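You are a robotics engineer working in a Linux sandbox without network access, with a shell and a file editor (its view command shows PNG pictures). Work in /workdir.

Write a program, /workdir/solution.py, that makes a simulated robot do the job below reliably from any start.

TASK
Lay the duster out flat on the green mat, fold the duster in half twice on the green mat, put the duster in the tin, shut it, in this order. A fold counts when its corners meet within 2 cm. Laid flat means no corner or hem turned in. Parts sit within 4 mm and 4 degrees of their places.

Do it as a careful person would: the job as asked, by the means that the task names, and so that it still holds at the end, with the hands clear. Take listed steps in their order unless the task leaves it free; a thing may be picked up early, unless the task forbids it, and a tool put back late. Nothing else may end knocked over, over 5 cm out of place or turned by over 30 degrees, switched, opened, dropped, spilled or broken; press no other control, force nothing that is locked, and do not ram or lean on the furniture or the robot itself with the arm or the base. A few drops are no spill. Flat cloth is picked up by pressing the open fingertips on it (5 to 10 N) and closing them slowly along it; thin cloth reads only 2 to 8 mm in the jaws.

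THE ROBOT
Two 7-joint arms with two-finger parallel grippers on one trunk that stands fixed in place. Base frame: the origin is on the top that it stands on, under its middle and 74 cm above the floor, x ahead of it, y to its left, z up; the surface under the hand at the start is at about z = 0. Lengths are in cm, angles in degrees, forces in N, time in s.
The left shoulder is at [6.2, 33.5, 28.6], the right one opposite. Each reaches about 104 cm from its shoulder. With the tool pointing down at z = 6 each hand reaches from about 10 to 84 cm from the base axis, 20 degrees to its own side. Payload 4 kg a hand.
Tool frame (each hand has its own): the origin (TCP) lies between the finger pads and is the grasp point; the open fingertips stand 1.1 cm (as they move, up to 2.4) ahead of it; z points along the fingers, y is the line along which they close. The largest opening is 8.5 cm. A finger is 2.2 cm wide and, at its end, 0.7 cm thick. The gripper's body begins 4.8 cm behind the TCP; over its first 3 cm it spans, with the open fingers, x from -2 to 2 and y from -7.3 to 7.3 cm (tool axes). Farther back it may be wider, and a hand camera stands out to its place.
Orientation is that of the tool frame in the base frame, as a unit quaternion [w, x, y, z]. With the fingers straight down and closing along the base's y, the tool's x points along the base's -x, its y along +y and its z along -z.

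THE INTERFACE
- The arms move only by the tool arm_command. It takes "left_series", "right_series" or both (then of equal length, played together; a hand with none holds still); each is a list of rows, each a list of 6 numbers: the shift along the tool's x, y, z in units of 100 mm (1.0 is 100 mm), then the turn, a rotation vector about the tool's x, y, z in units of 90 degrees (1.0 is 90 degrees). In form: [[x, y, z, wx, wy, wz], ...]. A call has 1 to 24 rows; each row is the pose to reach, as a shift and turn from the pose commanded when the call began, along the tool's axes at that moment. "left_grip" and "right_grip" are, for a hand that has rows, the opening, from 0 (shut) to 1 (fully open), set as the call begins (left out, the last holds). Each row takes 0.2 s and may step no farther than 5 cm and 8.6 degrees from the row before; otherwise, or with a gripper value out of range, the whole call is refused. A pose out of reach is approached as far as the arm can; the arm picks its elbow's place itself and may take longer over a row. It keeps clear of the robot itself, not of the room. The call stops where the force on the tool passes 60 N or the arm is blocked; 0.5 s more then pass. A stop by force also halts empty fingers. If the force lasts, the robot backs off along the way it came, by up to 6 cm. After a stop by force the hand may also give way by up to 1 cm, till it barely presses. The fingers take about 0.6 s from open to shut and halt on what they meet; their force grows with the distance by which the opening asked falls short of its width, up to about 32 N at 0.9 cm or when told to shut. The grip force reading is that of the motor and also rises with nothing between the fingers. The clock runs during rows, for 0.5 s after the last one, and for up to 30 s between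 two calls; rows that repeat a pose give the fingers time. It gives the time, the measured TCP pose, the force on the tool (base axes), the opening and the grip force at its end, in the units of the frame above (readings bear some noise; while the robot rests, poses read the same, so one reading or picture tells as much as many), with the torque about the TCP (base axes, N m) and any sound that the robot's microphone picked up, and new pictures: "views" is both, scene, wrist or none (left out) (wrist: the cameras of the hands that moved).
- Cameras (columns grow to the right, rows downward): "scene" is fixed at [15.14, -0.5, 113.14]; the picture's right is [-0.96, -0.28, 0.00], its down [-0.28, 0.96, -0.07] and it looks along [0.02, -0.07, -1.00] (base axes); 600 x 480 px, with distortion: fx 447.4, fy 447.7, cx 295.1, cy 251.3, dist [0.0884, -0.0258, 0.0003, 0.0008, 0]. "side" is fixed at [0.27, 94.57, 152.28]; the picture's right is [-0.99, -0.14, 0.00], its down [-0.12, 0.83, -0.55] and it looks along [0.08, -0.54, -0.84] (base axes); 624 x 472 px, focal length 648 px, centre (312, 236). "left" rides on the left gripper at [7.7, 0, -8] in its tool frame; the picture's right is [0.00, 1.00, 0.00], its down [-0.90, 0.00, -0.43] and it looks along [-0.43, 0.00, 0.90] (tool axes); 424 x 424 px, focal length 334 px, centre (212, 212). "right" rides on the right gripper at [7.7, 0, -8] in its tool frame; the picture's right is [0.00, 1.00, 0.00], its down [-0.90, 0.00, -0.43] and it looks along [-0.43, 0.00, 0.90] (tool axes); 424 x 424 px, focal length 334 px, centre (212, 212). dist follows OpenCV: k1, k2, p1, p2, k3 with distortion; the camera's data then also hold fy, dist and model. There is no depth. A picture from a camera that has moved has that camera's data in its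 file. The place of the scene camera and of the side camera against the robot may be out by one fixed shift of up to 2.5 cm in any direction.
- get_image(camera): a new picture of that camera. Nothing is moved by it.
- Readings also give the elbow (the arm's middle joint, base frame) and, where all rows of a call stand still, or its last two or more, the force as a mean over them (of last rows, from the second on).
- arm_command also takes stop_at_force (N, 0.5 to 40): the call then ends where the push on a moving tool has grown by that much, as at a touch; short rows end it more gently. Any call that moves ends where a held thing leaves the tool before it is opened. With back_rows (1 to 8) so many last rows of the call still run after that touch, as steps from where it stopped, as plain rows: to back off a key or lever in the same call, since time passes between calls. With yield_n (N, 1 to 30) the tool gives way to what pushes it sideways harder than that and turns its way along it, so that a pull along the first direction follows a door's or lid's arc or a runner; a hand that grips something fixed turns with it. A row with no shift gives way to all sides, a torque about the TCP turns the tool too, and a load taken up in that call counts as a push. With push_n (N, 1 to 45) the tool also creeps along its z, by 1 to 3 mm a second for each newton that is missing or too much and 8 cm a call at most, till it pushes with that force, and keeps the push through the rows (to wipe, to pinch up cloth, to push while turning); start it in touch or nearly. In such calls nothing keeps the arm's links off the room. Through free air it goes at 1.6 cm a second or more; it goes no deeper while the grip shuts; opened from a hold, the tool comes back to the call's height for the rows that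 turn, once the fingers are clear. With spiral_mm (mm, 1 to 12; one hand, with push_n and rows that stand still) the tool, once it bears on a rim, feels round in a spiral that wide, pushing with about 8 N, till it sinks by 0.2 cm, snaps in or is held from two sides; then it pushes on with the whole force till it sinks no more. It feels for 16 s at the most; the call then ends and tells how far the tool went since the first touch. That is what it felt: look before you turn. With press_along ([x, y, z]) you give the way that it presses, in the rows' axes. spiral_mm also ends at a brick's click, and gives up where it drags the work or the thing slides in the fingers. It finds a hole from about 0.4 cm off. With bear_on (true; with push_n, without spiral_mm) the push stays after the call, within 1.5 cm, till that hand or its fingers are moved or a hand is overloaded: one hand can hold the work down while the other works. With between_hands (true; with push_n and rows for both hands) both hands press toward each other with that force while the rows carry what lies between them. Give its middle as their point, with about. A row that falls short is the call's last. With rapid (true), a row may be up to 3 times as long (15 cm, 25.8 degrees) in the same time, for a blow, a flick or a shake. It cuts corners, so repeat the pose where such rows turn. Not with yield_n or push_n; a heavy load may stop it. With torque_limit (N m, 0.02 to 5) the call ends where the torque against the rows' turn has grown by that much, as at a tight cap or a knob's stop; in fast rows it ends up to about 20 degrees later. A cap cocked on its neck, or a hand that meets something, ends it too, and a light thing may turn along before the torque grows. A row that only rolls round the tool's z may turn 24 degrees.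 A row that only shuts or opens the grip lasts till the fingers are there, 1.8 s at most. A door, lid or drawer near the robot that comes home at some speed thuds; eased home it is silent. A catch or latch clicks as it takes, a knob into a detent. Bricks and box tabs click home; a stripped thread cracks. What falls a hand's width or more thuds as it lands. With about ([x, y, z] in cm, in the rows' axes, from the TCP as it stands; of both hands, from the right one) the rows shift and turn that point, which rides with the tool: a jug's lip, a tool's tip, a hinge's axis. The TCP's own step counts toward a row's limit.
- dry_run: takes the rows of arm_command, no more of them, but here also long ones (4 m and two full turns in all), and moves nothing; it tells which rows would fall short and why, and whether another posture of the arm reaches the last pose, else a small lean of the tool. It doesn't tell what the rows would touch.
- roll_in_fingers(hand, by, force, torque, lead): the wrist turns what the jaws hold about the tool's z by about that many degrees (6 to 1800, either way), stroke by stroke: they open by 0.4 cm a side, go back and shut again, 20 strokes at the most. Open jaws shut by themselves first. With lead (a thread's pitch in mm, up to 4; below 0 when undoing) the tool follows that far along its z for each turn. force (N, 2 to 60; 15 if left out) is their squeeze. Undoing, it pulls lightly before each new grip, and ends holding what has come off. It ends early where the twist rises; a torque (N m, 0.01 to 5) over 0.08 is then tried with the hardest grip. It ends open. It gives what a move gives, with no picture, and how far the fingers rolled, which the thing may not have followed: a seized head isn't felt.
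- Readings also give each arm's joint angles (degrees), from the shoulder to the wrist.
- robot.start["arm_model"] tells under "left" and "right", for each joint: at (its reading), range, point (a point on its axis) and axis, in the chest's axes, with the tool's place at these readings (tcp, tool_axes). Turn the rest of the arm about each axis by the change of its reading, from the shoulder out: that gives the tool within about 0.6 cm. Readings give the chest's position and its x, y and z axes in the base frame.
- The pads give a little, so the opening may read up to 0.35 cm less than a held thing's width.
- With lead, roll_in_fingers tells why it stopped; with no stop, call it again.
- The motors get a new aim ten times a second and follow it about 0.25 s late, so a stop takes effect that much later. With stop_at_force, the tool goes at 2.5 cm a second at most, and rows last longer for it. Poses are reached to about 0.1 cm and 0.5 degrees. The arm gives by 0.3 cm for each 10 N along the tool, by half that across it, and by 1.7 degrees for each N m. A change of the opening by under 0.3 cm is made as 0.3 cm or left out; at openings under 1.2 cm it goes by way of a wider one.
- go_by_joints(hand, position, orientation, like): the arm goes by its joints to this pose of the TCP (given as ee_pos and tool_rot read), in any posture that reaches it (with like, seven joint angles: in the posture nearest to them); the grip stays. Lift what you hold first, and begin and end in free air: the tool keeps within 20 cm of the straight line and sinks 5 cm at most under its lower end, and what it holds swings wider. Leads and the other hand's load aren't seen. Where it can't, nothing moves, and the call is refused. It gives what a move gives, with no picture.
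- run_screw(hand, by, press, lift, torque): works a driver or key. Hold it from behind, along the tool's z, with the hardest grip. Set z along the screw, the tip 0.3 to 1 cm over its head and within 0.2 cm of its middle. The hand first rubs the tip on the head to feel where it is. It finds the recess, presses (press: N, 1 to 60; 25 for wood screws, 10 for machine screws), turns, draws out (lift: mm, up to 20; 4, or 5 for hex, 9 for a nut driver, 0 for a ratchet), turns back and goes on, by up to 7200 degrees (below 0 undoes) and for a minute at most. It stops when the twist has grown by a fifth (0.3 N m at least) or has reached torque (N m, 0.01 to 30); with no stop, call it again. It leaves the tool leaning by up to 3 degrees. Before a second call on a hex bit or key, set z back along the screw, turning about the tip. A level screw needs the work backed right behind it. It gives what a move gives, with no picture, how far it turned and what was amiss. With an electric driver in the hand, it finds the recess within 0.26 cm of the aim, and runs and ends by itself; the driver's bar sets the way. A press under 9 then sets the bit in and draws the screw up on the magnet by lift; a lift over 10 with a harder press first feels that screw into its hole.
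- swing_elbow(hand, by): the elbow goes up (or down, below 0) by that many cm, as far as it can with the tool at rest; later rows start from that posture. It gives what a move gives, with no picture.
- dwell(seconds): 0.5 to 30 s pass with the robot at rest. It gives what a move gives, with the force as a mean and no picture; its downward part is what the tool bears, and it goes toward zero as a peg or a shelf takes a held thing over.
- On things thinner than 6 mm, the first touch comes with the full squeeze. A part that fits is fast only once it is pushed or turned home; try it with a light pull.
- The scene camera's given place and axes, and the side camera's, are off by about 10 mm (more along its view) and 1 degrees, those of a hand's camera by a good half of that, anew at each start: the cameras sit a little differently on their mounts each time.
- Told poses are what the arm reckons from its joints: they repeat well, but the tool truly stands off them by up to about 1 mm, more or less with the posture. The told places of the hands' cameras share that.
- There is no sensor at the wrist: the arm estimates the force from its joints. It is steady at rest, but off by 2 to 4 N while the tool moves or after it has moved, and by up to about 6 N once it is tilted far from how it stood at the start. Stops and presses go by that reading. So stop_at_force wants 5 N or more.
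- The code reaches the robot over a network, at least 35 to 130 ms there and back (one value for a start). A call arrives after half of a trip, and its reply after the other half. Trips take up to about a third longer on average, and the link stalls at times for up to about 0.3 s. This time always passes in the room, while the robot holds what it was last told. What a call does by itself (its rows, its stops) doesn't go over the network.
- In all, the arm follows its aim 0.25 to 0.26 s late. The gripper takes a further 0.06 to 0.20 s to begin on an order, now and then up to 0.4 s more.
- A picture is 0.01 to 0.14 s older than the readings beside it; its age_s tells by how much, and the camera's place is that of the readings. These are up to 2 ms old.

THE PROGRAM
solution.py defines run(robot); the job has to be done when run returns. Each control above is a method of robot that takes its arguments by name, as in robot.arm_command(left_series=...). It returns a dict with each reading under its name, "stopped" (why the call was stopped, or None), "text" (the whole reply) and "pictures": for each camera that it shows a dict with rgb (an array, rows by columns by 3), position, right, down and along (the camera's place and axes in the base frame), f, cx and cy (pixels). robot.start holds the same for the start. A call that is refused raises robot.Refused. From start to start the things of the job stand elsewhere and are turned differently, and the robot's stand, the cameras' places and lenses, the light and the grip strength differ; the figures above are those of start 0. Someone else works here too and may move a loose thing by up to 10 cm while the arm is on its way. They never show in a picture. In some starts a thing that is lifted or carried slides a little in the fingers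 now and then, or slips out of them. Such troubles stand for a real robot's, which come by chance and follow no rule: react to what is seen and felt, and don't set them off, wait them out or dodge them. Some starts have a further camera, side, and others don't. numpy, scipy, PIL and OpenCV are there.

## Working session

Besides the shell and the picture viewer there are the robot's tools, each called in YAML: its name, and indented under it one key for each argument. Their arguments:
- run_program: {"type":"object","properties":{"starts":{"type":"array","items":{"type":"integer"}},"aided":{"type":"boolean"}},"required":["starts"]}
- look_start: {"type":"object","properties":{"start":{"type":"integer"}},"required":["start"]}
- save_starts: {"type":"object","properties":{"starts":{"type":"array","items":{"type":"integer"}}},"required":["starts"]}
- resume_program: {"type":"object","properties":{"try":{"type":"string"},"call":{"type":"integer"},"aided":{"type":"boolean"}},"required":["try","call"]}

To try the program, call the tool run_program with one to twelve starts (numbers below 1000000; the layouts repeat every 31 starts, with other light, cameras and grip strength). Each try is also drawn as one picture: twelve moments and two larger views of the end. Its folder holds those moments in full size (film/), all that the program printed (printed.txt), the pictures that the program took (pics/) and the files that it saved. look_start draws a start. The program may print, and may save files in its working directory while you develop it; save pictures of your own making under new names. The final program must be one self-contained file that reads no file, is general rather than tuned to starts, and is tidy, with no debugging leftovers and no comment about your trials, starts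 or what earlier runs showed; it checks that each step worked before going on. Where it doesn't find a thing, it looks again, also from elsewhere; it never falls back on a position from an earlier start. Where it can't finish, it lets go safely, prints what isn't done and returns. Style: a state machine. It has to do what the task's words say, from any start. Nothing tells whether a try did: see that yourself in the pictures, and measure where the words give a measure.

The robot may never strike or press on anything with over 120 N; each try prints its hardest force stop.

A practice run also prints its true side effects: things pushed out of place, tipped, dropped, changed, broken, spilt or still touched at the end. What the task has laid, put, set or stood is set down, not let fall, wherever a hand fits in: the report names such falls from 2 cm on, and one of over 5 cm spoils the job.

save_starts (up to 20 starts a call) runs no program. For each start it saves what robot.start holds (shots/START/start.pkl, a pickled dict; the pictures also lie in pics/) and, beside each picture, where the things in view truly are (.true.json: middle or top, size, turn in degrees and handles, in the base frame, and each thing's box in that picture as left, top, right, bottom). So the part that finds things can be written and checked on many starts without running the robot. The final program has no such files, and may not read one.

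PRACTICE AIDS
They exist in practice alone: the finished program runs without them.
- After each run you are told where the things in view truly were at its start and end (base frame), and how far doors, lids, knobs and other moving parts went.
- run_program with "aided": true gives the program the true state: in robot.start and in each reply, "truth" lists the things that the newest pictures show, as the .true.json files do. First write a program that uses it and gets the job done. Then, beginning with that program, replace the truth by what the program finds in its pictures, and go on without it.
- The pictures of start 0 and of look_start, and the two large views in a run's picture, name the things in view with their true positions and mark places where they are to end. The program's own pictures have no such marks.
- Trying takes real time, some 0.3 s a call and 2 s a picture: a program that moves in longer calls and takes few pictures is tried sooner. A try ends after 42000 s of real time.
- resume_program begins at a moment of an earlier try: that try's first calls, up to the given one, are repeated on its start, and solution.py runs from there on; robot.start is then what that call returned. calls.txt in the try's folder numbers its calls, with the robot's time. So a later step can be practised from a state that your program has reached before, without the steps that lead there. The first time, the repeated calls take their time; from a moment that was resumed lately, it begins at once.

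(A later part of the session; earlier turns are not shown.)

```bash
cd /workdir/dev; cat core.py arms.py hands.py
```

```text
from collections import namedtuple
from itertools import product

import cv2
import numpy as np
from scipy.ndimage import gaussian_filter1d, maximum_filter1d
from scipy.optimize import least_squares, minimize
from scipy.spatial.transform import Rotation as Rot

# ---------------------------------------------------------------- geometry

HANDS = ("left", "right")
OTHER = {"left": "right", "right": "left"}
SHOULDER = {"left": np.array([6.0, 33.0, 28.6]), "right": np.array([6.0, -33.0, 28.6])}
UPPER_ARM, FOREARM, WRIST_TO_TCP = 42.1, 31.5, 31.0
TCP_TO_TIP = 2.3
FULL_OPENING, FINGER = 8.5, 0.7
SAFE_GAP = 2.5
UP = np.array([0, 0, 1.0, 0, 0, 0])

# Balls that enclose the hand: x, y, z in the tool frame, and radius.
HAND_BALLS = np.array([
    [0, 1.8, 0.6, 1.3], [0, -1.8, 0.6, 1.3], [0, 2.4, -2.2, 1.7], [0, -2.4, -2.2, 1.7],
    [0, 4.6, -6.3, 2.5], [0, -4.6, -6.3, 2.5], [0, 0, -6.3, 2.8], [0, 0, -11, 4.4], [-4.2, 0, -10.5, 2.6],
    [7.9, 0, -9.3, 2.2], [4.8, 2.6, -15, 2.7], [4.8, -2.6, -15, 2.7],
    [0, 0, -17.5, 4.3], [0, 0, -24, 4.3], [0, 0, -31, 5.5]])

# The robot's fixed parts as rods: one end, other end, radius.
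FIXED_RODS = [((6, 33, 0), (6, 33, 16), 4.8), ((6, -33, 0), (6, -33, 16), 4.8),
              ((6, 33, 16), (6, 33, 29), 6.2), ((6, -33, 16), (6, -33, 29), 6.2),
              ((0, 0, -1), (0, 0, 0), 5.6), ((0, 0, 0), (0, 0, 9), 3.2), ((6.6, -2.2, 12), (6.6, 2.2, 12), 1.5),
              ((6.6, 2.2, 12), (-10, 2.2, 12), 1.5), ((6.6, -2.2, 12), (-10, -2.2, 12), 1.5),
              ((0, 0, 12), (-16, 0, 74), 2.8)]


def unit(deg):
    return np.array([np.cos(np.radians(deg)), np.sin(np.radians(deg))])


def heading(v):
    return np.degrees(np.arctan2(v[1], v[0]))


def nearest(angle, to, period=360):
    return to + (angle - to + period / 2) % period - period / 2


def dist(a, b):
    return float(np.linalg.norm(np.asarray(a, float) - b))


def pose(xy, z, yaw, lean=0.0, toward=0.0):
    """Fingertip place, heading of the hand's camera side, and lean of the hand's body."""
    return np.r_[xy[0], xy[1], z, yaw, lean * unit(toward)]


def turned(p, xy, turn):
    """Pose p, taken level to another place and turned about the upright."""
    return pose(xy, p[2], p[3] + turn, np.hypot(*p[4:]), heading(p[4:]) + turn)


def lean_matrix(p):
    return Rot.from_rotvec(np.c_[-p[:, 5], p[:, 4], np.zeros(len(p))], degrees=True).as_matrix()


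def frames(poses):
    """TCP places and tool rotations of poses."""
    p = np.atleast_2d(poses)
    turn = Rot.from_euler("z", p[:, 3:4], degrees=True).as_matrix() * [1, -1, -1]
    rot = lean_matrix(p) @ turn
    return p[:, :3] - TCP_TO_TIP * rot[:, :, 2], rot


def posture(hand, poses):
    """Elbow-up joint angles (degrees, signs of the left arm), elbows and wrists of poses."""
    tcp, rot = frames(poses)
    wrist = tcp - WRIST_TO_TCP * rot[:, :, 2]
    v = wrist - SHOULDER[hand]
    span = np.linalg.norm(v, axis=1)
    swing = np.arctan2(v[:, 1], v[:, 0])
    bend = np.arccos(np.clip((span**2 - UPPER_ARM**2 - FOREARM**2) / (2 * UPPER_ARM * FOREARM), -1, 1))
    lift = np.arccos(v[:, 2] / span) - np.arctan2(FOREARM * np.sin(bend), UPPER_ARM + FOREARM * np.cos(bend))
    upper = Rot.from_euler("ZY", np.c_[swing, lift]).as_matrix()[:, :, 2]
    m = Rot.from_euler("ZY", np.c_[swing, lift + bend]).as_matrix().transpose(0, 2, 1) @ (rot * [-1, -1, 1])
    angles = np.c_[-swing, lift, 0 * lift, bend, np.arctan2(m[:, 1, 2], m[:, 0, 2]),
                   np.arccos(np.clip(m[:, 2, 2], -1, 1)), np.arctan2(m[:, 2, 1], -m[:, 2, 0])]
    angles = np.degrees(angles)
    angles[:, 6] = nearest(angles[:, 6], -angles[:, 0] - np.atleast_2d(poses)[:, 3])
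    return angles, SHOULDER[hand] + UPPER_ARM * upper, wrist


def foresee(hand, angles, poses):
    """Joint angles and elbows along poses, each reached with the least motion of the joints, as the arm does it."""
    signs = [-1, 1, 1, 1, 1, 1, 1]
    q, course = np.radians(angles) * signs, []
    for wrist, goal in zip(posture(hand, poses)[2], frames(poses)[1] * [-1, -1, 1]):
        for _ in range(2):
            rot, axes = np.eye(3), []
            for k, angle in enumerate(q):
                axes.append(rot[:, 2 - k % 2])
                rot = Rot.from_rotvec(angle * axes[-1]).as_matrix() @ rot
            elbow, fore = SHOULDER[hand] + UPPER_ARM * axes[2], FOREARM * axes[4]
            levers = [elbow + fore - SHOULDER[hand]] * 3 + [fore] + [0 * fore] * 3
            error = np.r_[wrist - elbow - fore, Rot.from_matrix(goal @ rot.T).as_rotvec()]
            q = q + np.linalg.pinv(np.c_[np.cross(axes, levers), axes].T) @ error
        course.append(np.r_[np.degrees(q) * signs, elbow])
    return np.hsplit(np.array(course), [7])


def unwound(hand, poses):
    """Poses with their yaw counted so that the last joint is within half a turn of its middle."""
    p = np.array(poses, float)
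    p[..., 3] += 360 * np.round(posture(hand, p)[0][:, 6] / 360).reshape(p.shape[:-1])
    return p


def roll_excess(hand, xy, yaw):
    """By how much an upright hand's yaw has to change for its last joint to stay well within range."""
    roll = posture(hand, pose(xy, 10, yaw))[0][0, 6]
    return roll - np.clip(roll, -155, 155)


def joint_margin(hand, poses):
    """Degrees left to the nearest joint limit or awkward posture."""
    q = posture(hand, poses)[0]
    return np.min([141 - q[:, 3], q[:, 3] - 15, q[:, 5] - 8, 114 - q[:, 5],
                   170 - abs(q[:, 6]), 110 - abs(q[:, 4])], axis=0)


def arm_balls(hand, poses, elbow=None):
    """Centres (pose, ball, xyz) and radii of balls round the hand, forearm and upper arm."""
    tcp, rot = frames(poses)
    _, guess, wrist = posture(hand, poses)
    elbow = guess if elbow is None else np.atleast_2d(elbow)
    parts = [tcp[:, None] + np.einsum("nij,bj->nbi", rot, HAND_BALLS[:, :3]),
             np.stack([wrist + (elbow - wrist) * t for t in (0.25, 0.5, 0.75, 1)], 1),
             np.stack([elbow + (SHOULDER[hand] - elbow) * t for t in (0.2, 0.4, 0.6)], 1)]
    return np.concatenate(parts, 1), np.r_[HAND_BALLS[:, 3], 4.5, 4.5, 5.5, 6.5, 6.0, 5.5, 5.5]


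def rod_distance(points, a, b):
    a, ab = np.asarray(a, float), np.subtract(b, a)
    t = np.clip((points - a) @ ab / (ab @ ab), 0, 1)
    return np.linalg.norm(points - a - t[..., None] * ab, axis=-1)


def ball_gap(first, second):
    (a, ra), (b, rb) = first, second
    gaps = np.linalg.norm(a[:, :, None] - b[:, None], axis=-1) - ra[:, None] - rb
    return gaps.min(axis=(1, 2))


class Rect:
    """A rectangle that lies level, with the height of its top."""

    def __init__(self, centre, yaw, size, top=0.0):
        self.centre, self.yaw, self.top = np.array(centre[:2], float), float(yaw), top
        self.size = np.broadcast_to(np.asarray(size, float), 2)

    def axes(self):
        return np.array([unit(self.yaw), unit(self.yaw + 90)])

    def at(self, u, v):
        return self.centre + np.array([u, v]) @ self.axes()

    def facing(self, yaw):
        """The same rectangle, with its first axis the one nearest to yaw."""
        quarters = round((nearest(self.yaw, yaw, 90) - self.yaw) / 90)
        return Rect(self.centre, self.yaw + 90 * quarters, np.roll(self.size, quarters), self.top)

    def corners(self):
        return np.array([self.at(*(self.size / 2 * s)) for s in ((1, 1), (-1, 1), (-1, -1), (1, -1))])

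    def rim(self, count=3):
        """Points round the outline, so many to a side."""
        corners = self.corners()
        return np.vstack([np.linspace(a, b, count, endpoint=False) for a, b in zip(corners, np.roll(corners, -1, 0))])

    def outside(self, xy):
        """Signed distance of points from the outline, below zero inside."""
        d = abs((np.asarray(xy)[..., :2] - self.centre) @ self.axes().T) - self.size / 2
        return np.linalg.norm(np.maximum(d, 0), axis=-1) + np.minimum(d.max(axis=-1), 0)

    def gap(self, points):
        return np.hypot(np.maximum(self.outside(points), 0), np.maximum(points[..., 2] - self.top, 0))


def clearance(hand, poses, boxes=()):
    """Smallest gap of the arm to the table, the robot's fixed parts, its own upper arm and boxes."""
    centres, radii = arm_balls(hand, poses)
    n = len(HAND_BALLS)
    gaps = [(centres[:, 2:, 2] - radii[2:]).min(1) + 1.0,
            ball_gap((centres[:, :n - 1], radii[:n - 1]), (centres[:, -3:], radii[-3:]))]
    gaps += [(rod_distance(centres[:, :-2], a, b) - r - radii[:-2]).min(1) for a, b, r in FIXED_RODS]
    gaps += [(box.gap(centres) - radii).min(1) for box in boxes]
    return np.min(gaps, axis=0)


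def room_for(hand, poses, boxes, other=None):
    """Gap (cm) of poses to everything, the other arm's balls included; limits count as gaps."""
    gaps = [clearance(hand, poses, boxes), 1 + joint_margin(hand, poses) / 3,
            (56 - np.linalg.norm(np.atleast_2d(poses)[:, 4:], axis=1)) / 4]
    if other is not None:
        gaps.append(ball_gap(arm_balls(hand, poses), other))
    return np.min(gaps, axis=0)


SWERVES = np.array([(0, 0, 0, yaw, x, y) for yaw in range(-40, 41, 20) for x in range(-40, 41, 8)
                    for y in range(-40, 41, 8) if np.hypot(x, y) <= 42], float)
SWERVE_COST = ((SWERVES / [1, 1, 1, 40, 24, 24])**2).sum(1)
SWERVE_STEP = (SWERVES[:, None, 3:] - SWERVES[:, 3:]) / [20, 8, 8]
SWERVE_STEP = np.where(abs(SWERVE_STEP).max(-1) > 1, np.inf, 0.4 * (SWERVE_STEP**2).sum(-1))


def swerve(hand, poses, boxes, other, fixed_end):
    """Leans and turns the hand along a fingertip path as little as keeps the arm clear."""
    cost, came_from = np.where(SWERVE_COST == 0, 0, np.inf), []
    for i in range(1, len(poses)):
        beside = other and (other[0][[min(i, len(other[0]) - 1)]], other[1])
        room = room_for(hand, poses[i] + SWERVES, boxes, beside)
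        total = cost[:, None] + SWERVE_STEP
        came_from.append(total.argmin(0))
        cost = total.min(0) + SWERVE_COST + 3 * np.maximum(SAFE_GAP - room, 0)**2
    chosen = [SWERVE_COST.argmin() if fixed_end else cost.argmin()]
    for back in came_from[::-1]:
        chosen.append(back[chosen[-1]])
    offsets = SWERVES[chosen[::-1]]
    offsets[1:-1] = (offsets[:-2] + 2 * offsets[1:-1] + offsets[2:]) / 4
    return poses + offsets


# ---------------------------------------------------------------- arms

MIRROR = {"left": np.ones(7), "right": np.array([-1, 1, -1, 1, -1, 1, -1])}
JOINT_LIMITS = np.array([175, 126, 175, 145, 175, 117, 175])
ELBOW_ROOM = 14.0
SWING_HEIGHT = 16.0


class Trouble(Exception):
    """A step did not go as planned."""


class Arms:
    """Moves both hands through poses given in the base frame."""

    def __init__(self, robot):
        self.robot, self.reading = robot, robot.start
        self.boxes, self.shut = [], dict.fromkeys(HANDS, False)

    def tcp(self, hand):
        w, x, y, z = self.reading[hand + "_tool_rot"]
        return np.array(self.reading[hand + "_ee_pos"], float), Rot.from_quat([x, y, z, w]).as_matrix()

    def width(self, hand):
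        return self.reading[hand + "_grip_width"]

    def holds(self, hand):
        """Whether the fingers are shut on something."""
        return self.shut[hand] and self.width(hand) > 0.015

    def force(self, hand):
        return np.array(self.reading[hand + "_wrist_force"], float)

    def where(self, hand):
        """The hand's pose, with its yaw counted the way the last joint has turned."""
        place, rot = self.tcp(hand)
        p = pose(place + TCP_TO_TIP * rot[:, 2], place[2] + TCP_TO_TIP * rot[2, 2], 0,
                 np.degrees(np.arccos(np.clip(-rot[2, 2], -1, 1))), heading(-rot[:, 2]))
        p[3] = heading((lean_matrix(p[None])[0].T @ rot)[:, 0])
        q = posture(hand, p)[0][0]
        turned = self.reading[hand + "_joint angles"][6] * MIRROR[hand][6]
        p[3] += 360 * np.round((q[6] - turned) / 360)
        return p

    def balls(self, hand):
        return arm_balls(hand, self.where(hand), self.reading[hand + "_elbow"])

    def trace(self, routes, step=3.5, turn=7.5):
        """Evenly spaced poses from where the hands are through their waypoints."""
        ways = {h: [self.where(h)] + list(np.atleast_2d(r)) for h, r in routes.items()}
        legs = max(map(len, ways.values()))
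        ways = np.array([w + w[-1:] * (legs - len(w)) for w in ways.values()])
        rows = []
        for a, b in zip(ways.swapaxes(0, 1)[:-1], ways.swapaxes(0, 1)[1:]):
            lean = np.linalg.norm(np.vstack([a, b])[:, 4:], axis=1).max()
            spin = np.linalg.norm((b - a)[:, 3:], axis=1).max() * (1 + lean / 220)
            shift = np.linalg.norm((b - a)[:, :3], axis=1).max() + TCP_TO_TIP * np.radians(spin) / 2
            n = int(np.ceil(max(shift / step, spin / turn, 1)))
            rows += [a + (b - a) * k / n for k in range(1, n + 1)]
        return dict(zip(routes, np.array(rows).swapaxes(0, 1)))

    def series(self, hand, poses):
        place, rot = self.tcp(hand)
        places, rots = frames(poses)
        turns = Rot.from_matrix(rot.T @ rots).as_rotvec(degrees=True)
        return np.c_[(places - place) @ rot / 10, turns / 90].tolist()

    def play(self, rows, grip=None, views="none", **options):
        """Runs rows of poses, in as many calls as they need; False if a call was stopped."""
        count = len(next(iter(rows.values())))
        self.shut.update({h: opening == 0 for h, opening in (grip or {}).items()})
        for part in np.array_split(np.arange(count), -(-count // 24)):
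            call = {h + "_series": self.series(h, r[part]) for h, r in rows.items()}
            call.update({h + "_grip": opening / FULL_OPENING for h, opening in (grip or {}).items()})
            self.reading = self.robot.arm_command(views=views if part[-1] == count - 1 else "none", **call, **options)
            stopped = self.reading["stopped"] or ""
            self.shut.update({h: False for h in rows if "thing left the tool" in stopped and h + " hand" in stopped})
            if stopped or "out of reach" in self.reading["text"]:
                return False
        return True

    def move(self, routes, step=3.5, turn=7.5, **options):
        return self.play(self.trace(routes, step, turn), **options)

    def hold(self, hands, rows, **options):
        return self.play({h: np.tile(self.where(h), (rows, 1)) for h in hands}, **options)

    def margin(self, rows):
        """Smallest gap (cm) along rows of poses; near joint limits count as small gaps."""
        balls = {h: arm_balls(h, rows[h]) if h in rows else self.balls(h) for h in HANDS}
        gaps = [ball_gap(balls["left"], balls["right"])]
        for hand, poses in rows.items():
            gaps += [clearance(hand, poses, self.boxes), 1 + joint_margin(hand, poses) / 3]
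        return np.min(gaps, axis=0)

    def steer(self, routes, fixed_end=True, step=2.5):
        """Poses along the routes, with the hands leaned and turned where they lack room."""
        plain = {h: np.vstack([self.where(h), r]) for h, r in self.trace(routes, step, 7.5).items()}
        rows = dict(plain)
        for mind_other in (False, True):
< truncated lines 332-337 >
...               rows[hand] = swerve(hand, plain[hand], self.boxes, other, fixed_end)
        return {h: r[1:] for h, r in rows.items()}

    def set_posture(self, hand, p):
        """Takes the arm to pose p with its elbow straight up."""
        place, rot = frames(p)
        angles = posture(hand, p)[0][0] * MIRROR[hand]
        x, y, z, w = Rot.from_matrix(rot[0]).as_quat()
        self.reading = self.robot.go_by_joints(hand=hand, position=place[0].tolist(),
                                               orientation=[float(w), float(x), float(y), float(z)],
                                               like=angles.tolist())

    def touch(self, hand, p, force=5):
        """Lowers a hand toward pose p till it meets something; False if it meets nothing."""
        return not self.move({hand: p}, step=0.5, stop_at_force=force)

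    def press(self, hand, poses, push, **options):
        """Runs rows of poses with the hand pushing straight down."""
        return self.play({hand: np.array(poses)}, push_n=float(np.clip(push, 2, 40)),
                         press_along=(-self.tcp(hand)[1][2]).tolist(), **options)

    def bear_on(self, hand, p, opening, push):
        """Sets the fingertips on what lies at pose p; gives the force reading that stands for no push."""
        self.move({hand: [p + 4 * UP, p + UP]}, step=2.5, grip={hand: opening})
        zero = np.clip(self.force(hand)[2], -1, 4)
        self.touch(hand, p - 1.6 * UP)
        self.press(hand, [self.where(hand)] * 2, zero + push)
        return zero

    def tilt_onto_mat(self, hand, across, push):
        """Tilts a hand whose one finger bears on layers till the other, beside them, just stands on the mat."""
        def tilt():
            return -self.where(hand)[4:] @ across

        def tilt_to(angle):
            rows = self.trace({hand: self.where(hand) + pose((0, 0), 0, 0, tilt() - angle, heading(across))}, turn=4)[hand]
            self.press(hand, [*rows, rows[-1], rows[-1]], push)

        half = self.width(hand) / 2
        layers = self.where(hand)[2] + half * np.radians(tilt())
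        tilt_to(np.degrees(0.55 / half))
        layers -= self.where(hand)[2] - (half + FINGER) * np.radians(tilt())
        tilt_to(np.degrees(np.clip(layers, 0.15, 1.0) / (2 * half + FINGER - 0.4)))
        return layers

    def pinch(self, hand, p, opening, push, inward=None):
        """Presses the open fingertips down at pose p and closes them along what they stand on.

        If inward is given, the finger on that side pins all layers and the other pushes their edges up to it.
        """
        zero, across, widths = self.bear_on(hand, p, opening, push), np.zeros(2), [1.4]
        if inward is not None:
            across = unit(p[3] + 90) * np.sign(unit(p[3] + 90) @ unit(inward))
            self.tilt_onto_mat(hand, across, zero + push)
        if inward is not None or opening > 5:
            widths = np.linspace(opening, 1.4, round(opening + 0.6))[1:]
        for width, force in [(width, push) for width in widths] + [(0.5, 4)]:
            shift = across * (self.width(hand) - max(width, 0.8)) / 2
            self.press(hand, [self.where(hand) + pose(shift, 0, 0)] * 3, zero + force, grip={hand: width})
        self.press(hand, [self.where(hand) + pose(0.15 * unit(p[3]), 0, 0)] * 3, zero + 3, grip={hand: 0})
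        self.hold([hand], 1)
        self.move({hand: self.where(hand) + 0.6 * UP})
        return self.holds(hand)

    def glide(self, routes, fixed_end=True, step=3.5, **options):
        """Moves along routes with the hands leaned as they need; a way without room is refused."""
        rows = self.trace(self.steer(routes, fixed_end, step), 4.4, 7.9)
        if self.margin(rows)[2:].min(initial=np.inf) < -1.0:
            raise Trouble("there is no room for the arms")
        return self.play(rows, **options)

    def strain(self, hand, poses):
        """Whether the elbow would come near a wall along poses, and whether it would stray from being straight up."""
        angles, elbows = foresee(hand, self.reading[hand + "_joint angles"] * MIRROR[hand], poses)
        _, lift, roll, *_ = angles[-1]
        return (min(box.gap(elbows).min() for box in self.boxes) < ELBOW_ROOM,
                abs(roll) > np.clip(25 + 1.5 * lift, 25, 70) or (abs(angles) > JOINT_LIMITS - 2).any())

    def swing(self, hand, goal, **options):
        """Takes an empty hand to a pose by the arm's joints, which sets the elbow straight again."""
        start = self.where(hand)
        if start[2] < SWING_HEIGHT - 1:
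            self.glide({hand: start + UP * (SWING_HEIGHT - start[2])}, fixed_end=False)
        try:
            self.set_posture(hand, goal + UP * max(SWING_HEIGHT - goal[2], 0))
        except self.robot.Refused:
            return False
        return self.glide({hand: goal}, **options)

    def way(self, hand, goal, height=11.0):
        """Rows from a hand to a pose, over what stands on the table and round the robot."""
        start = self.where(hand)
        near = dist(start[:2], goal[:2]) < 7
        rise, drop = (p + UP * max(0 if near else height - p[2], 0) for p in (start, goal))
        middle, best = (rise + drop) / 2, None
        for x, y, z in ((0, 0, 0), (10, 0, 6), (20, 0, 8), (10, -12, 6), (10, 12, 6), (0, 0, 16)):
            route = [rise, middle + [x, y, z, 0, 0, 0], drop, goal]
            route = [b for a, b in zip([start] + route, route) if dist(a, b) > 0.01] or [goal]
            rows = self.trace(self.steer({hand: route}, step=4.0), 4.4, 7.9)
            gaps = self.margin(rows)
            merit = gaps[1:].min(initial=SAFE_GAP) - min(gaps[0], gaps[-1], SAFE_GAP)
            if best is None or merit > best[0]:
                best = merit, rows if gaps[1:].min(initial=SAFE_GAP) > -1.0 else None
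            if merit > -1.2:
                break
        return best[1]

    def travel(self, hand, goal, **options):
        """Takes an empty hand to a pose."""
        rows = self.way(hand, goal)
        if rows and not any(self.strain(hand, rows[hand])) and self.play(rows, **options):
            return
        if not self.swing(hand, goal, **options):
            rows = self.way(hand, goal)
            if not rows or self.strain(hand, rows[hand])[0] or not self.play(rows, **options):
                raise Trouble(f"the {hand} hand does not get through")


# ---------------------------------------------------------------- taking hold of cloth

# How far in from the edge the fingers stand, their opening and push, by how much the ridge that they gather is
# turned from the inward direction, how far along that ridge they are set off, and the width that they read with
# all layers between them. Two fingers on the cloth gather its top layer alone; a finger beside it gathers all.
Pinch = namedtuple("Pinch", "depth opening push askew aside layers", defaults=[0, 0.0, 0.0])
ON_TOP = Pinch(3.0, 3.6, 7.5)
AT_HEM = Pinch(2.0, 3.6, 7.5)
AT_CORNER = Pinch(1.7, 4.0, 7.0, 45, 3.7)
AT_STRIP = Pinch(1.4, 4.4, 9.0, 90, 0.0, 0.4)
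AT_PACKET = Pinch(2.2, 6.2, 10.0, 90, 0.0, 0.36)
PRESSING = Pinch(4.0, 0.6, 5.0)
LEANS = np.array([pose((0, 0), 0, 0, lean, toward) for lean in (12, 26) for toward in range(0, 360, 45)] + [0 * UP])


class Hands:
    """The ways in which a hand takes, carries and lets go of cloth."""

    def __init__(self, arms, eyes, scene):
        self.arms, self.eyes, self.scene = arms, eyes, scene
        self.wary = True

    def options(self, hand, tip, pinch, later=()):
        """Poses with both fingertips level for a pinch at a tip, the best first, and their costs.

        later holds the (place, turn) pairs that the hand is to go on to.
        """
        axis = tip.inward + pinch.askew
        spot = tip.place + pinch.depth * unit(tip.inward) + pinch.aside * unit(axis)
        twists = (0, -10, 10) if pinch.aside or pinch.layers else (0, -12, 12, -24, 24)
        side, twist, lean = np.array(list(product((0, 180), twists, range(-22, 33, 6)))).T
        heights = 0.3 + self.scene.support(spot) + 1.1 * np.sin(np.radians(abs(lean)))
        poses = unwound(hand, [pose(spot, z, axis + s + t, l, axis + t) for z, s, t, l in zip(heights, side, twist, lean)])
        room = np.minimum(room_for(hand, poses, self.arms.boxes), room_for(hand, poses + 9 * UP, self.arms.boxes) + 1)
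        cost = (twist / 24)**2 + (lean / 14)**2 + (pinch.aside > 0) * (np.minimum(lean, 0) / 6)**2
        cost = cost + 2 * np.maximum(1.5 - room, 0)**2
        for (xy, turn), yaw in product(later, np.unique(poses[:, 3])):
            ends = pose(xy, 2.5, yaw + turn) + LEANS
            cramped = max(2 - room_for(hand, ends, self.arms.boxes).max(), 0)
            cost[poses[:, 3] == yaw] += (roll_excess(hand, xy, yaw + turn) / 8)**2 + cramped**2 / 2
        return poses[cost.argsort()], np.sort(cost)

    def nearer_hand(self, tip, pinch, later, rather):
        """The hand that can best work alone at a tip, its pose there and the cost of that."""
        best = {hand: [column[0] for column in self.options(hand, tip, pinch, later)] for hand in HANDS}
        hand = min(HANDS, key=lambda h: best[h][1] + 2 * (h != rather))
        return hand, *best[hand]

    def hover(self, hand, p, opening):
        """Takes the hand over pose p, with its camera nearly above the fingertips' place, and looks."""
        over = np.array([p + pose(-back * unit(p[3]), 11, 0) for back in (5, 2.5, 0)])
        room = room_for(hand, over, self.arms.boxes, self.arms.balls(OTHER[hand]))
        self.arms.travel(hand, over[np.minimum(room, 1.5).argmax()], grip={hand: opening})
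        return Outline([self.eyes.snap(hand, close=True)], p[:2], 9)

    def compare(self, close, outline):
        """Gives a step up if the duster has been moved since it was planned, but not twice running."""
        self.wary = not (self.wary and close.differs(outline))
        if not self.wary:
            raise Trouble("the duster is not where it was")

    def take(self, hand, p, tip, pinch, outline):
        """Looks again at a tip of the outline and pinches the cloth there."""
        for attempt in range(3):
            close = self.hover(hand, p, pinch.opening)
            again = close.tip_near(tip.place, 2.5) if tip.quality > 0 else None
            if again is not None:
                p = p + pose(again.place - tip.place, 0, 0)
                tip = again
            elif attempt == 0 and not self.arms.holds(OTHER[hand]):
                self.compare(close, outline)
            deeper = p + pose(0.3 * attempt * unit(tip.inward), 0, 0)
            held = self.arms.pinch(hand, deeper, pinch.opening, pinch.push + attempt, tip.inward if pinch.layers else None)
            if held and (self.arms.width(hand) > pinch.layers or attempt == 2):
                return
            self.arms.hold([hand], 2, grip={hand: pinch.opening})
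            self.arms.move({hand: [p + UP, p + pose(-2 * unit(tip.inward), 1, 0), p + 6 * UP]}, step=1.5)
        raise Trouble("the duster does not come into the fingers")

    def carry(self, routes, step=2.5, **options):
        """Moves hands that hold the duster, and makes sure that they still do."""
        arrived = self.arms.glide(routes, fixed_end=False, step=step, **options)
        if not all(self.arms.holds(hand) for hand in routes):
            raise Trouble("the duster slipped out of the fingers")
        if not arrived:
            raise Trouble("the hands were stopped on their way")

    def lift(self, *hands):
        self.arms.glide({hand: self.arms.where(hand) + 10 * UP for hand in hands}, fixed_end=False)


class Pair:
    """Both hands holding the duster, on a line that runs from the right hand to the left."""

    def __init__(self, hands, tips, pinches, later):
        """Plans the grips; later holds, by hand, the (place, turn) pairs that it is to go on to."""
        self.hands, self.arms, self.tips, self.pinches = hands, hands.arms, tips, pinches
        self.along = nearest(heading(tips["left"].place - tips["right"].place), 45)
        (lefts, left_cost), (rights, right_cost) = (hands.options(h, tips[h], pinches[h], later[h]) for h in HANDS)
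        i, k, apart = np.indices((10, 10, 3)).reshape(3, -1) * [[1], [1], [12]]
        leaning = rights[k] + np.outer(apart, pose((0, 0), 0, 0, 1, self.along + 180))
        gaps = [ball_gap(arm_balls("left", lefts[i] + z * UP), arm_balls("right", leaning)) for z in (0, 9)]
        cramped = np.maximum(1.5 - np.min(gaps + [room_for("right", leaning, self.arms.boxes) + 1], axis=0), 0)
        cost = left_cost[i] + right_cost[k] + 2 * cramped**2 + (apart / 16)**2
        best = cost.argmin()
        self.cost, self.apart, self.poses = cost[best], apart[best], {"left": lefts[i[best]], "right": rights[k[best]]}

    def take(self, outline):
        arms = self.arms
        self.hands.scene.park("left")
        self.hands.take("right", self.poses["right"], self.tips["right"], self.pinches["right"], outline)
        self.hands.carry({"right": arms.where("right") + pose((0, 0), 0.4, 0, self.apart, self.along + 180)})
        self.hands.take("left", self.poses["left"], self.tips["left"], self.pinches["left"], outline)
        left, right = (arms.where(hand) for hand in HANDS)
        self.middle, self.span = (left + right)[:2] / 2, dist(left[:2], right[:2])
        self.along = nearest(heading((left - right)[:2]), self.along)
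        self.yaws = {"left": left[3] - self.along, "right": right[3] - self.along}
        self.apart = np.clip(1.5 * (20 - self.span), 0, 16)

    def routes(self, stops):
        """Poses for stops of (middle, height, heading of the line, lean to its left)."""
        return {hand: [pose(middle + side * self.span / 2 * unit(along), z, along + self.yaws[hand], lean, along + 90)
                       + pose((0, 0), 0, 0, side * self.apart, along) for middle, z, along, lean in stops]
                for hand, side in (("left", 1), ("right", -1))}

    def go(self, stops, **options):
        self.hands.carry(self.routes(stops), **options)
        self.middle, _, self.along, _ = stops[-1]

    def stretch(self, most):
        """Draws the hands apart till the cloth between them is taut."""
        goal = self.arms.where("left") + pose((most - self.span) * unit(self.along), 0, 0)
        self.arms.move({"left": goal}, step=0.35, stop_at_force=5)
        self.span = dist(*(self.arms.where(hand)[:2] for hand in HANDS))
        self.apart = np.clip(1.5 * (20 - self.span), 0, 16)

    def release(self, ahead=0.0):
        """Opens the fingers a little, strokes the freed edge down to the line's left and lifts the hands."""
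        self.arms.hold(HANDS, 3, grip=dict.fromkeys(HANDS, 2.3))
        if ahead:
            way = unit(self.along + 90)
            self.arms.glide({hand: [self.arms.where(hand) * (1 - UP) + pose(d * way, z, 0) for d, z in ((1.5, 1.0), (ahead, 0.7))]
                             for hand in HANDS}, fixed_end=False, step=1.2)
        self.hands.lift(*HANDS)
```

```bash
cd /workdir/dev; cat fold.py tin.py main.py
```

```text
# ---------------------------------------------------------------- folding

# Distance before the end, height and lean of the hands while they lay the hanging halves down.
DRAPE_PATH = ((19, 15, 15), (18, 12.3, 15), (14, 11, 15), (7, 5.5, 20), (0, 1.0, 25))
# Where the hands end that, against the mat's middle.
DRAPE_END = np.array([14.3, -1.9])
# Share of the way, height and lean of the hand that takes one end of the strip over to the other.
FLIP_PATH = ((0.08, 3.5, -7), (0.3, 8, -3), (0.52, 10.3, 3), (0.78, 8.3, 17), (0.94, 4.8, 31), (1, 2.3, 35))
# Distance, height and lean of the open hand that then strokes the end down.
FLIP_STROKE = ((1.5, 1.6, 21), (3, 1.2, 7), (6, 1.1, 0))
FLIP_FLOP = 4.8


def fold_sheet(hands, outline, tips):
    """Lifts the duster along its middle line, turns it by a quarter and lays the hanging halves down together."""
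    mat = hands.scene.mat
    corners = np.array([tip.place for tip in tips])
    near, *_, far = sorted((corners + np.roll(corners, 1, 0)) / 2, key=lambda middle: middle @ unit(mat.yaw))
    along = heading(far - near)
    near, far = (outline.rim_toward((near + far) / 2, along + turn) for turn in (180, 0))
    later = {hand: [(mat.at(*DRAPE_END + [0, side * SIDE / 2]), mat.yaw + 90 - along)] for hand, side in zip(HANDS, (1, -1))}
    pair = Pair(hands, {"right": Tip(near, along, 0), "left": Tip(far, along + 180, 0)}, dict.fromkeys(HANDS, AT_HEM), later)
    pair.take(outline)
    pair.go([(pair.middle, 15, pair.along, 0), (mat.at(*DRAPE_END - [9, 0]), 15, mat.yaw + 50, -5)])
    pair.go([(mat.at(*DRAPE_END - [before, 0]), z, mat.yaw + 90, -lean) for before, z, lean in DRAPE_PATH], step=2.0)
    pair.release()
    hands.scene.duster = mat.at(*DRAPE_END - [5, 0])


def fold_strip(hands, outline, strip):
    """Takes the left end of the once folded duster over onto its right end."""
    arms, way = hands.arms, nearest(strip.yaw, 0, 180) - 90
    tip = Tip(outline.rim_toward(strip.centre, way + 180), way, 0)
    end = outline.rim_toward(strip.centre, way) - FLIP_FLOP * unit(way)
    hand, p, _ = hands.nearer_hand(tip, AT_STRIP, [(end, 0)], "left")
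    hands.scene.park(OTHER[hand])
    hands.take(hand, p, tip, AT_STRIP, outline)
    p = arms.where(hand)
    hands.carry({hand: [pose(p[:2] + share * (end - p[:2]), z, p[3], lean, way) for share, z, lean in FLIP_PATH]}, step=1.5)
    arms.hold([hand], 3, grip={hand: 2.6})
    arms.glide({hand: [pose(end + d * unit(way), z, p[3], lean, way) for d, z, lean in FLIP_STROKE]}, fixed_end=False, step=1.2)
    hands.lift(hand)
    hands.scene.duster = strip.centre + SIDE / 4 * unit(way)


# ---------------------------------------------------------------- the tin

# Distance before the end, height and lean of the hand while it draws the hanging packet in over the tin's rim.
STOW_PATH = ((14.5, 17, 0), (14, 11.5, 0), (8, 9, 0), (3, 5.5, -6), (0, 3, -14), (0, 1.6, -16))
KNOB_GRIP = 1.7
SEATED = 4.3


def free_place(tin, home, lid, zones):
    """The place nearest to home where the tin is out of some zones, and how much better it is than its own."""
    def overlap(box, other):
        return max(1 - min(other.outside(box.rim()).min(), box.outside(other.corners()).min()), 0)

    def cost(box):
        between = Rect((box.centre + tin.centre) / 2, (box.yaw + tin.yaw) / 2, TIN_SIDE)
        return (dist(box.centre, home.centre) + abs(box.yaw - yaw) / 6
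                + 12 * sum(overlap(box, zone) for zone in zones)
                + 200 * (sum(overlap(box, solid) for solid in (lid, *ROOM[:2])) + overlap(between, lid)))

    yaw = nearest(home.yaw, tin.yaw, 90)
    shifts = product(range(-6, 25, 2), range(-26, 9, 2), (0, nearest(zones[0].yaw - yaw, 0, 90)))
    best = min((Rect(home.centre + [x, y], yaw + turn, TIN_SIDE, TIN_HEIGHT) for x, y, turn in shifts), key=cost)
    return best, cost(tin) - cost(best)


def move_tin(arms, scene, goal):
    """Takes the tin by a wall and sets it down at goal."""
    hand, tin = "right", scene.tin
    turn, reach = goal.yaw - tin.yaw, (TIN_SIDE - TIN_WALL) / 2
    out = tin.yaw + np.repeat([0, 90, 180, 270], 2)
    poses = unwound(hand, [pose(tin.centre + reach * unit(a), 2.2, a + side) for a, side in zip(out, [90, -90] * 4)])
    ends = np.array([turned(p, goal.centre + reach * unit(a + turn), turn) for a, p in zip(out, poses)])
    room = np.minimum(room_for(hand, poses, ROOM), room_for(hand, ends, ROOM))
    best = (np.minimum(room, 5) - abs(poses[:, 3] - arms.where(hand)[3]) / 200).argmax()
    p, end = poses[best], ends[best]
    arms.travel(hand, p + 5 * UP, grip={hand: 3.6})
    if arms.move({hand: p}, step=1.0, stop_at_force=8):
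        arms.hold([hand], 2, grip={hand: 0})
    if arms.holds(hand):
        arms.move({hand: [p + 1.2 * UP, end + 1.2 * UP]}, step=1.5, turn=5)
        arms.touch(hand, arms.where(hand) - 1.6 * UP, 6)
        tin.centre, tin.yaw = goal.centre + (arms.where(hand) - end)[:2], goal.yaw
    arms.hold([hand], 2, grip={hand: 3.0})
    arms.move({hand: arms.where(hand) + 9 * UP})


def stow_packet(hands, outline, packet):
    """Lifts the folded duster by the middle of its open end and draws it into the tin."""
    scene, arms, tin = hands.scene, hands.arms, hands.scene.tin
    tip, plans = Tip(outline.rim_toward(packet.centre, packet.yaw), packet.yaw + 180, 0), []
    gathered = AT_PACKET.depth + AT_PACKET.opening / 2
    last = FOLDED / 2 - gathered + 0.7
    for way in nearest(tin.yaw + np.arange(0, 360, 90), packet.yaw):
        end = tin.centre + last * unit(way)
        hand, p, cost = hands.nearer_hand(tip, AT_PACKET, [(end, way - packet.yaw)], "right")
        route = [pose(end - before * unit(way), z, p[3] + way - packet.yaw, lean, way) for before, z, lean in STOW_PATH]
        plans.append((cost + ((way - packet.yaw) / 120)**2 + max(3 - room_for(hand, route, ROOM).min(), 0), way, hand, p))
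    _, way, hand, p = min(plans, key=lambda plan: plan[0])
    scene.park(OTHER[hand])
    hands.take(hand, p, tip, AT_PACKET, outline)
    p = arms.where(hand)
    hands.carry({hand: [pose(p[:2] + back * unit(tip.inward), z, p[3]) for back, z in ((1, 5), (3, 11), (3, 19))]})
    scene.mind(scene.lid)
    scene.duster = tin.centre
    for _ in range(3):
        way, aim = nearest(tin.yaw, way, 90), tin.centre
        hands.carry({hand: pose(aim - 4 * unit(way), 19, p[3] + way - packet.yaw)})
        if scene.follow(tin, [hands.eyes.snap(hand)]) > 0.2 and dist(tin.centre, aim) < 2:
            break
    way = nearest(tin.yaw, way, 90)
    end, yaw = tin.centre + last * unit(way), p[3] + way - packet.yaw
    route = [pose(end - before * unit(way), z, yaw, lean, way) for before, z, lean in STOW_PATH]
    hands.carry({hand: route[:2]})
    hands.carry({hand: route[2:]}, step=1.2, stop_at_force=12)
    arms.move({hand: [arms.where(hand) + pose(1.2 * unit(way), 0.3, 0)] * 3}, grip={hand: arms.width(hand) + 2.4})
    hands.lift(hand)
    scene.mind(tin, scene.lid)


def lies_in_tin(sight, tin):
    """Whether the duster is seen inside the tin, with nothing of it on or over the rim."""
    chart = Chart([sight], "yellow", tin.centre, 16, 0.15, z=TIN_HEIGHT, blue_hides=False)
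    depth = tin.outside(chart.xy[chart.mask])
    inside, over = ((depth < -TIN_WALL).sum() * chart.cell**2, (depth > -TIN_WALL / 2).sum() * chart.cell**2)
    return inside > 80 and over < 0.6


def put_lid_on(arms, scene):
    """Takes the lid by its knob and presses it onto the tin; True if it went home."""
    tin, lid = scene.tin, scene.lid
    turn = nearest(tin.yaw - lid.yaw, 0, 90)
    yaws, leans = np.array(list(product(range(0, 360, 15), range(-20, 21, 5)))).T
    heights = lid.top - LID_HEIGHT + KNOB_GRIP + 1.1 * np.sin(np.radians(abs(leans)))
    plans = []
    for hand in HANDS:
        poses = unwound(hand, [pose(lid.centre, z, yaw, lean, yaw) for z, yaw, lean in zip(heights, yaws, leans)])
        ends = np.array([turned(p, tin.centre, turn) for p in poses]) + SEATED * UP
        room = np.min([room_for(hand, q, ROOM) for q in (poses, (poses + ends) / 2, ends)], axis=0)
        cost = (2 * np.maximum(2 - room, 0)**2 + (leans / 10)**2 + 3 * (hand == "left")
                + abs(poses[:, 3] - arms.where(hand)[3]) / 200)
        plans.append((cost.min(), hand, poses[cost.argmin()]))
    _, hand, p = min(plans, key=lambda plan: plan[0])
    scene.park(OTHER[hand])
    arms.travel(hand, p + 4 * UP, grip={hand: 5.0})
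    if not arms.touch(hand, p, 6):
        arms.hold([hand], 2, grip={hand: 0})
    home = False
    if arms.holds(hand) and arms.width(hand) > 2:
        p = arms.where(hand)
        seat = turned(p, tin.centre, turn) + (SEATED + LID_HEIGHT - lid.top) * UP
        home = seat_lid(arms, hand, p, seat)
        lid.centre, lid.yaw, lid.top = (tin.centre, tin.yaw, SEATED + LID_HEIGHT) if home else (lid.centre, lid.yaw, lid.top)
    arms.hold([hand], 2, grip={hand: 5.0})
    arms.move({hand: arms.where(hand) + 8 * UP})
    return home


def seat_lid(arms, hand, start, seat):
    """Carries the held lid to its seat and presses it home; if it does not go in, takes it back."""
    over, lifted = seat + 1.8 * UP, start + UP * (seat[2] + 1.8 - start[2])
    carried = arms.move({hand: [lifted, over]}, step=2.5, turn=5)
    zero = np.clip(arms.force(hand)[2], -4, 4)
    if carried and arms.touch(hand, seat - 0.9 * UP, 6) and abs(arms.where(hand)[2] - seat[2]) < 0.25:
        arms.press(hand, [arms.where(hand)] * 3, zero + 10)
        return True
    if arms.holds(hand) and arms.move({hand: [arms.where(hand) + 1.5 * UP, lifted, start + UP]}, step=2.5, turn=5):
        arms.touch(hand, start - 0.9 * UP, 6)
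    return False


# ---------------------------------------------------------------- the job

MOST_STEPS = 48
FOLDED = SIDE / 2 + 0.2
LEFT_TO_DO = {"find_things": 0, "make_room": 0, "spread": 0, "fold_once": 1, "fold_twice": 1, "check_folds": 1,
              "put_back": 2, "stow": 2, "check_tin": 2, "shut": 3}
STEPS = ("laying the duster flat on the mat", "folding it twice", "putting it in the tin", "shutting the tin")


class Job:
    """The state machine. Each state looks whether the step before it has worked, acts, and names the next."""

    def __init__(self, robot):
        self.robot, self.arms = robot, Arms(robot)
        self.eyes = Eyes(robot, self.arms)
        self.scene = Scene(self.arms, self.eyes)
        self.hands = Hands(self.arms, self.eyes, self.scene)
        self.spreader = Spreader(self.hands)
        self.tin_moves = self.drags = self.lays = self.tugs = self.idle = self.troubles = 0
        self.least_flaw = np.inf
        self.flat = self.tin_home = None

    def run(self):
        state = "find_things"
        for _ in range(MOST_STEPS):
            try:
                if state != "find_things" and self.scene.tin is None:
                    self.scene.find_boxes()
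                state, self.troubles = getattr(self, state)(), 0
            except (Trouble, self.robot.Refused) as trouble:
                print(f"{state}: {trouble}")
                self.troubles += 1
                self.let_go()
                state = "spread" if state == "fold_once" else state
            if state == "done":
                return
        print("Not done:", ", ".join(STEPS[LEFT_TO_DO[state]:]))

    def let_go(self):
        """Sets down whatever the hands still hold and takes them clear."""
        arms = self.arms
        try:
            for hand in HANDS:
                if not arms.holds(hand):
                    arms.hold([hand], 1, grip={hand: max(arms.width(hand), 2.5)})
                    if arms.where(hand)[2] < 8:
                        self.hands.lift(hand)
            holding = [hand for hand in HANDS if arms.holds(hand)]
            if len(holding) == 1 and arms.where(holding[0])[2] > 8 and arms.width(holding[0]) < 2:
                self.scene.park(OTHER[holding[0]])
                self.spreader.trail(holding[0], self.scene.mat.yaw - 105, hanging=True)
            elif holding:
                arms.move({hand: arms.where(hand) * (1 - UP) + 1.5 * UP for hand in holding}, step=0.5, stop_at_force=5)
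                arms.hold(holding, 2, grip={hand: arms.width(hand) + 2.2 for hand in holding})
                self.hands.lift(*holding)
        except (Trouble, self.robot.Refused):
            arms.hold(HANDS, 2, grip=dict.fromkeys(HANDS, 4.0))
        self.scene.mind(*(box for box in (self.scene.tin, self.scene.lid) if box))

    def start_over(self):
        self.least_flaw, self.tugs, self.lays = np.inf, 0, self.lays + 2
        return "make_room"

    def shift_tin(self, zones, worth):
        """Moves the tin out of some zones, as near its own place as they allow; False if it may stay."""
        scene = self.scene
        scene.measure(scene.tin)
        self.tin_home = self.tin_home or Rect(scene.tin.centre, scene.tin.yaw, TIN_SIDE)
        goal, gain = free_place(scene.tin, self.tin_home, scene.lid, zones)
        self.tin_moves = self.tin_moves + 1 if gain > worth and self.tin_moves < 3 else 0
        if self.tin_moves:
            move_tin(self.arms, scene, goal)
        return self.tin_moves > 0

    def find_things(self):
        self.arms.set_posture("right", PARK["right"])
        self.scene.find_mat()
        self.scene.find_boxes()
        return "make_room"

    def make_room(self):
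        mat = self.scene.mat
        zones = [Rect(mat.at(5, -2), mat.yaw, mat.size + [10, 12]), Rect(mat.at(0, -30), mat.yaw, (28, 24))]
        return "make_room" if self.shift_tin(zones, 12) else "spread"

    def spread(self):
        spreader, mat, outline = self.spreader, self.scene.mat, self.scene.find_duster()
        sheet = outline.fit((SIDE, SIDE))
        tips = outline.corner_tips(sheet)
        share, (slack, bulge) = outline.share(sheet), outline.flaws(tips)
        flaw = max(slack, 1.4 * bulge, 40 * (0.985 - share))
        self.idle = self.idle + 1 if flaw > self.least_flaw - 0.15 else 0
        self.least_flaw, self.tugs = min(flaw, self.least_flaw), self.tugs + 1
        placed = spare(sheet, mat) > -0.4 - 0.15 * self.tugs
        allowed = 3.2 if self.idle >= 2 else min(0.9 + 0.3 * (self.lays + self.tugs) + 0.6 * (not placed), 3.2)
        if flaw < allowed and placed:
            self.flat = outline, tips
            return "fold_once"
        if flaw < allowed and self.tugs < 12:
            self.least_flaw = np.inf
            spreader.place(outline, sheet, tips)
        elif flaw < 7.5 and bulge < 2.9 and self.idle < 2 and self.tugs < 10:
            spreader.smooth(outline, sheet, tips, self.idle + self.troubles)
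        else:
            self.least_flaw, self.tugs = np.inf, 0
            heaped = outline.centre[1] < mat.centre[1] - 22 or self.scene.tin.outside(outline.centre) < 0
            pair = None if heaped else spreader.plan_lay(outline, self.lays > 0 and share < 0.62, self.troubles)
            if pair:
                self.lays += 1
                spreader.lay(outline, pair)
            else:
                self.drags += 1
                spreader.drag(outline, self.drags - 1)
        return "spread"

    def fold_once(self):
        self.tugs = 0
        fold_sheet(self.hands, *self.flat)
        return "fold_twice"

    def folded_shape(self, outline, length):
        """The rectangle that the duster fills when folded to a length, or None where its corners do not meet."""
        shape = outline.fit((FOLDED, length))
        short, over = outline.misfit(shape)
        return shape if short < 2.2 and over < 1.5 else None

    def fold_twice(self):
        outline = self.scene.find_duster()
        strip = self.folded_shape(outline, SIDE)
        if strip is None or self.scene.mat.outside(strip.corners()).max() > 1.5:
            return self.start_over()
        fold_strip(self.hands, outline, strip)
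        return "check_folds"

    def check_folds(self):
        return "put_back" if self.folded_shape(self.scene.find_duster(), FOLDED) else self.start_over()

    def put_back(self):
        return "put_back" if self.shift_tin([Rect(self.scene.duster, self.scene.mat.yaw, FOLDED + 3)], 3) else "stow"

    def stow(self):
        outline = self.scene.find_duster()
        packet = self.folded_shape(outline, FOLDED)
        if packet is None:
            return self.start_over()
        stow_packet(self.hands, outline, packet.facing(self.scene.mat.yaw - 90))
        return "check_tin"

    def check_tin(self):
        sight = self.scene.measure(self.scene.tin)
        return "shut" if lies_in_tin(sight, self.scene.tin) else self.start_over()

    def shut(self):
        scene = self.scene
        scene.measure(scene.lid)
        if put_lid_on(self.arms, scene):
            scene.measure(scene.lid)
            if dist(scene.lid.centre, scene.tin.centre) < 1.0:
                return "done"
        return "check_tin"


def run(robot):
    Job(robot).run()
```

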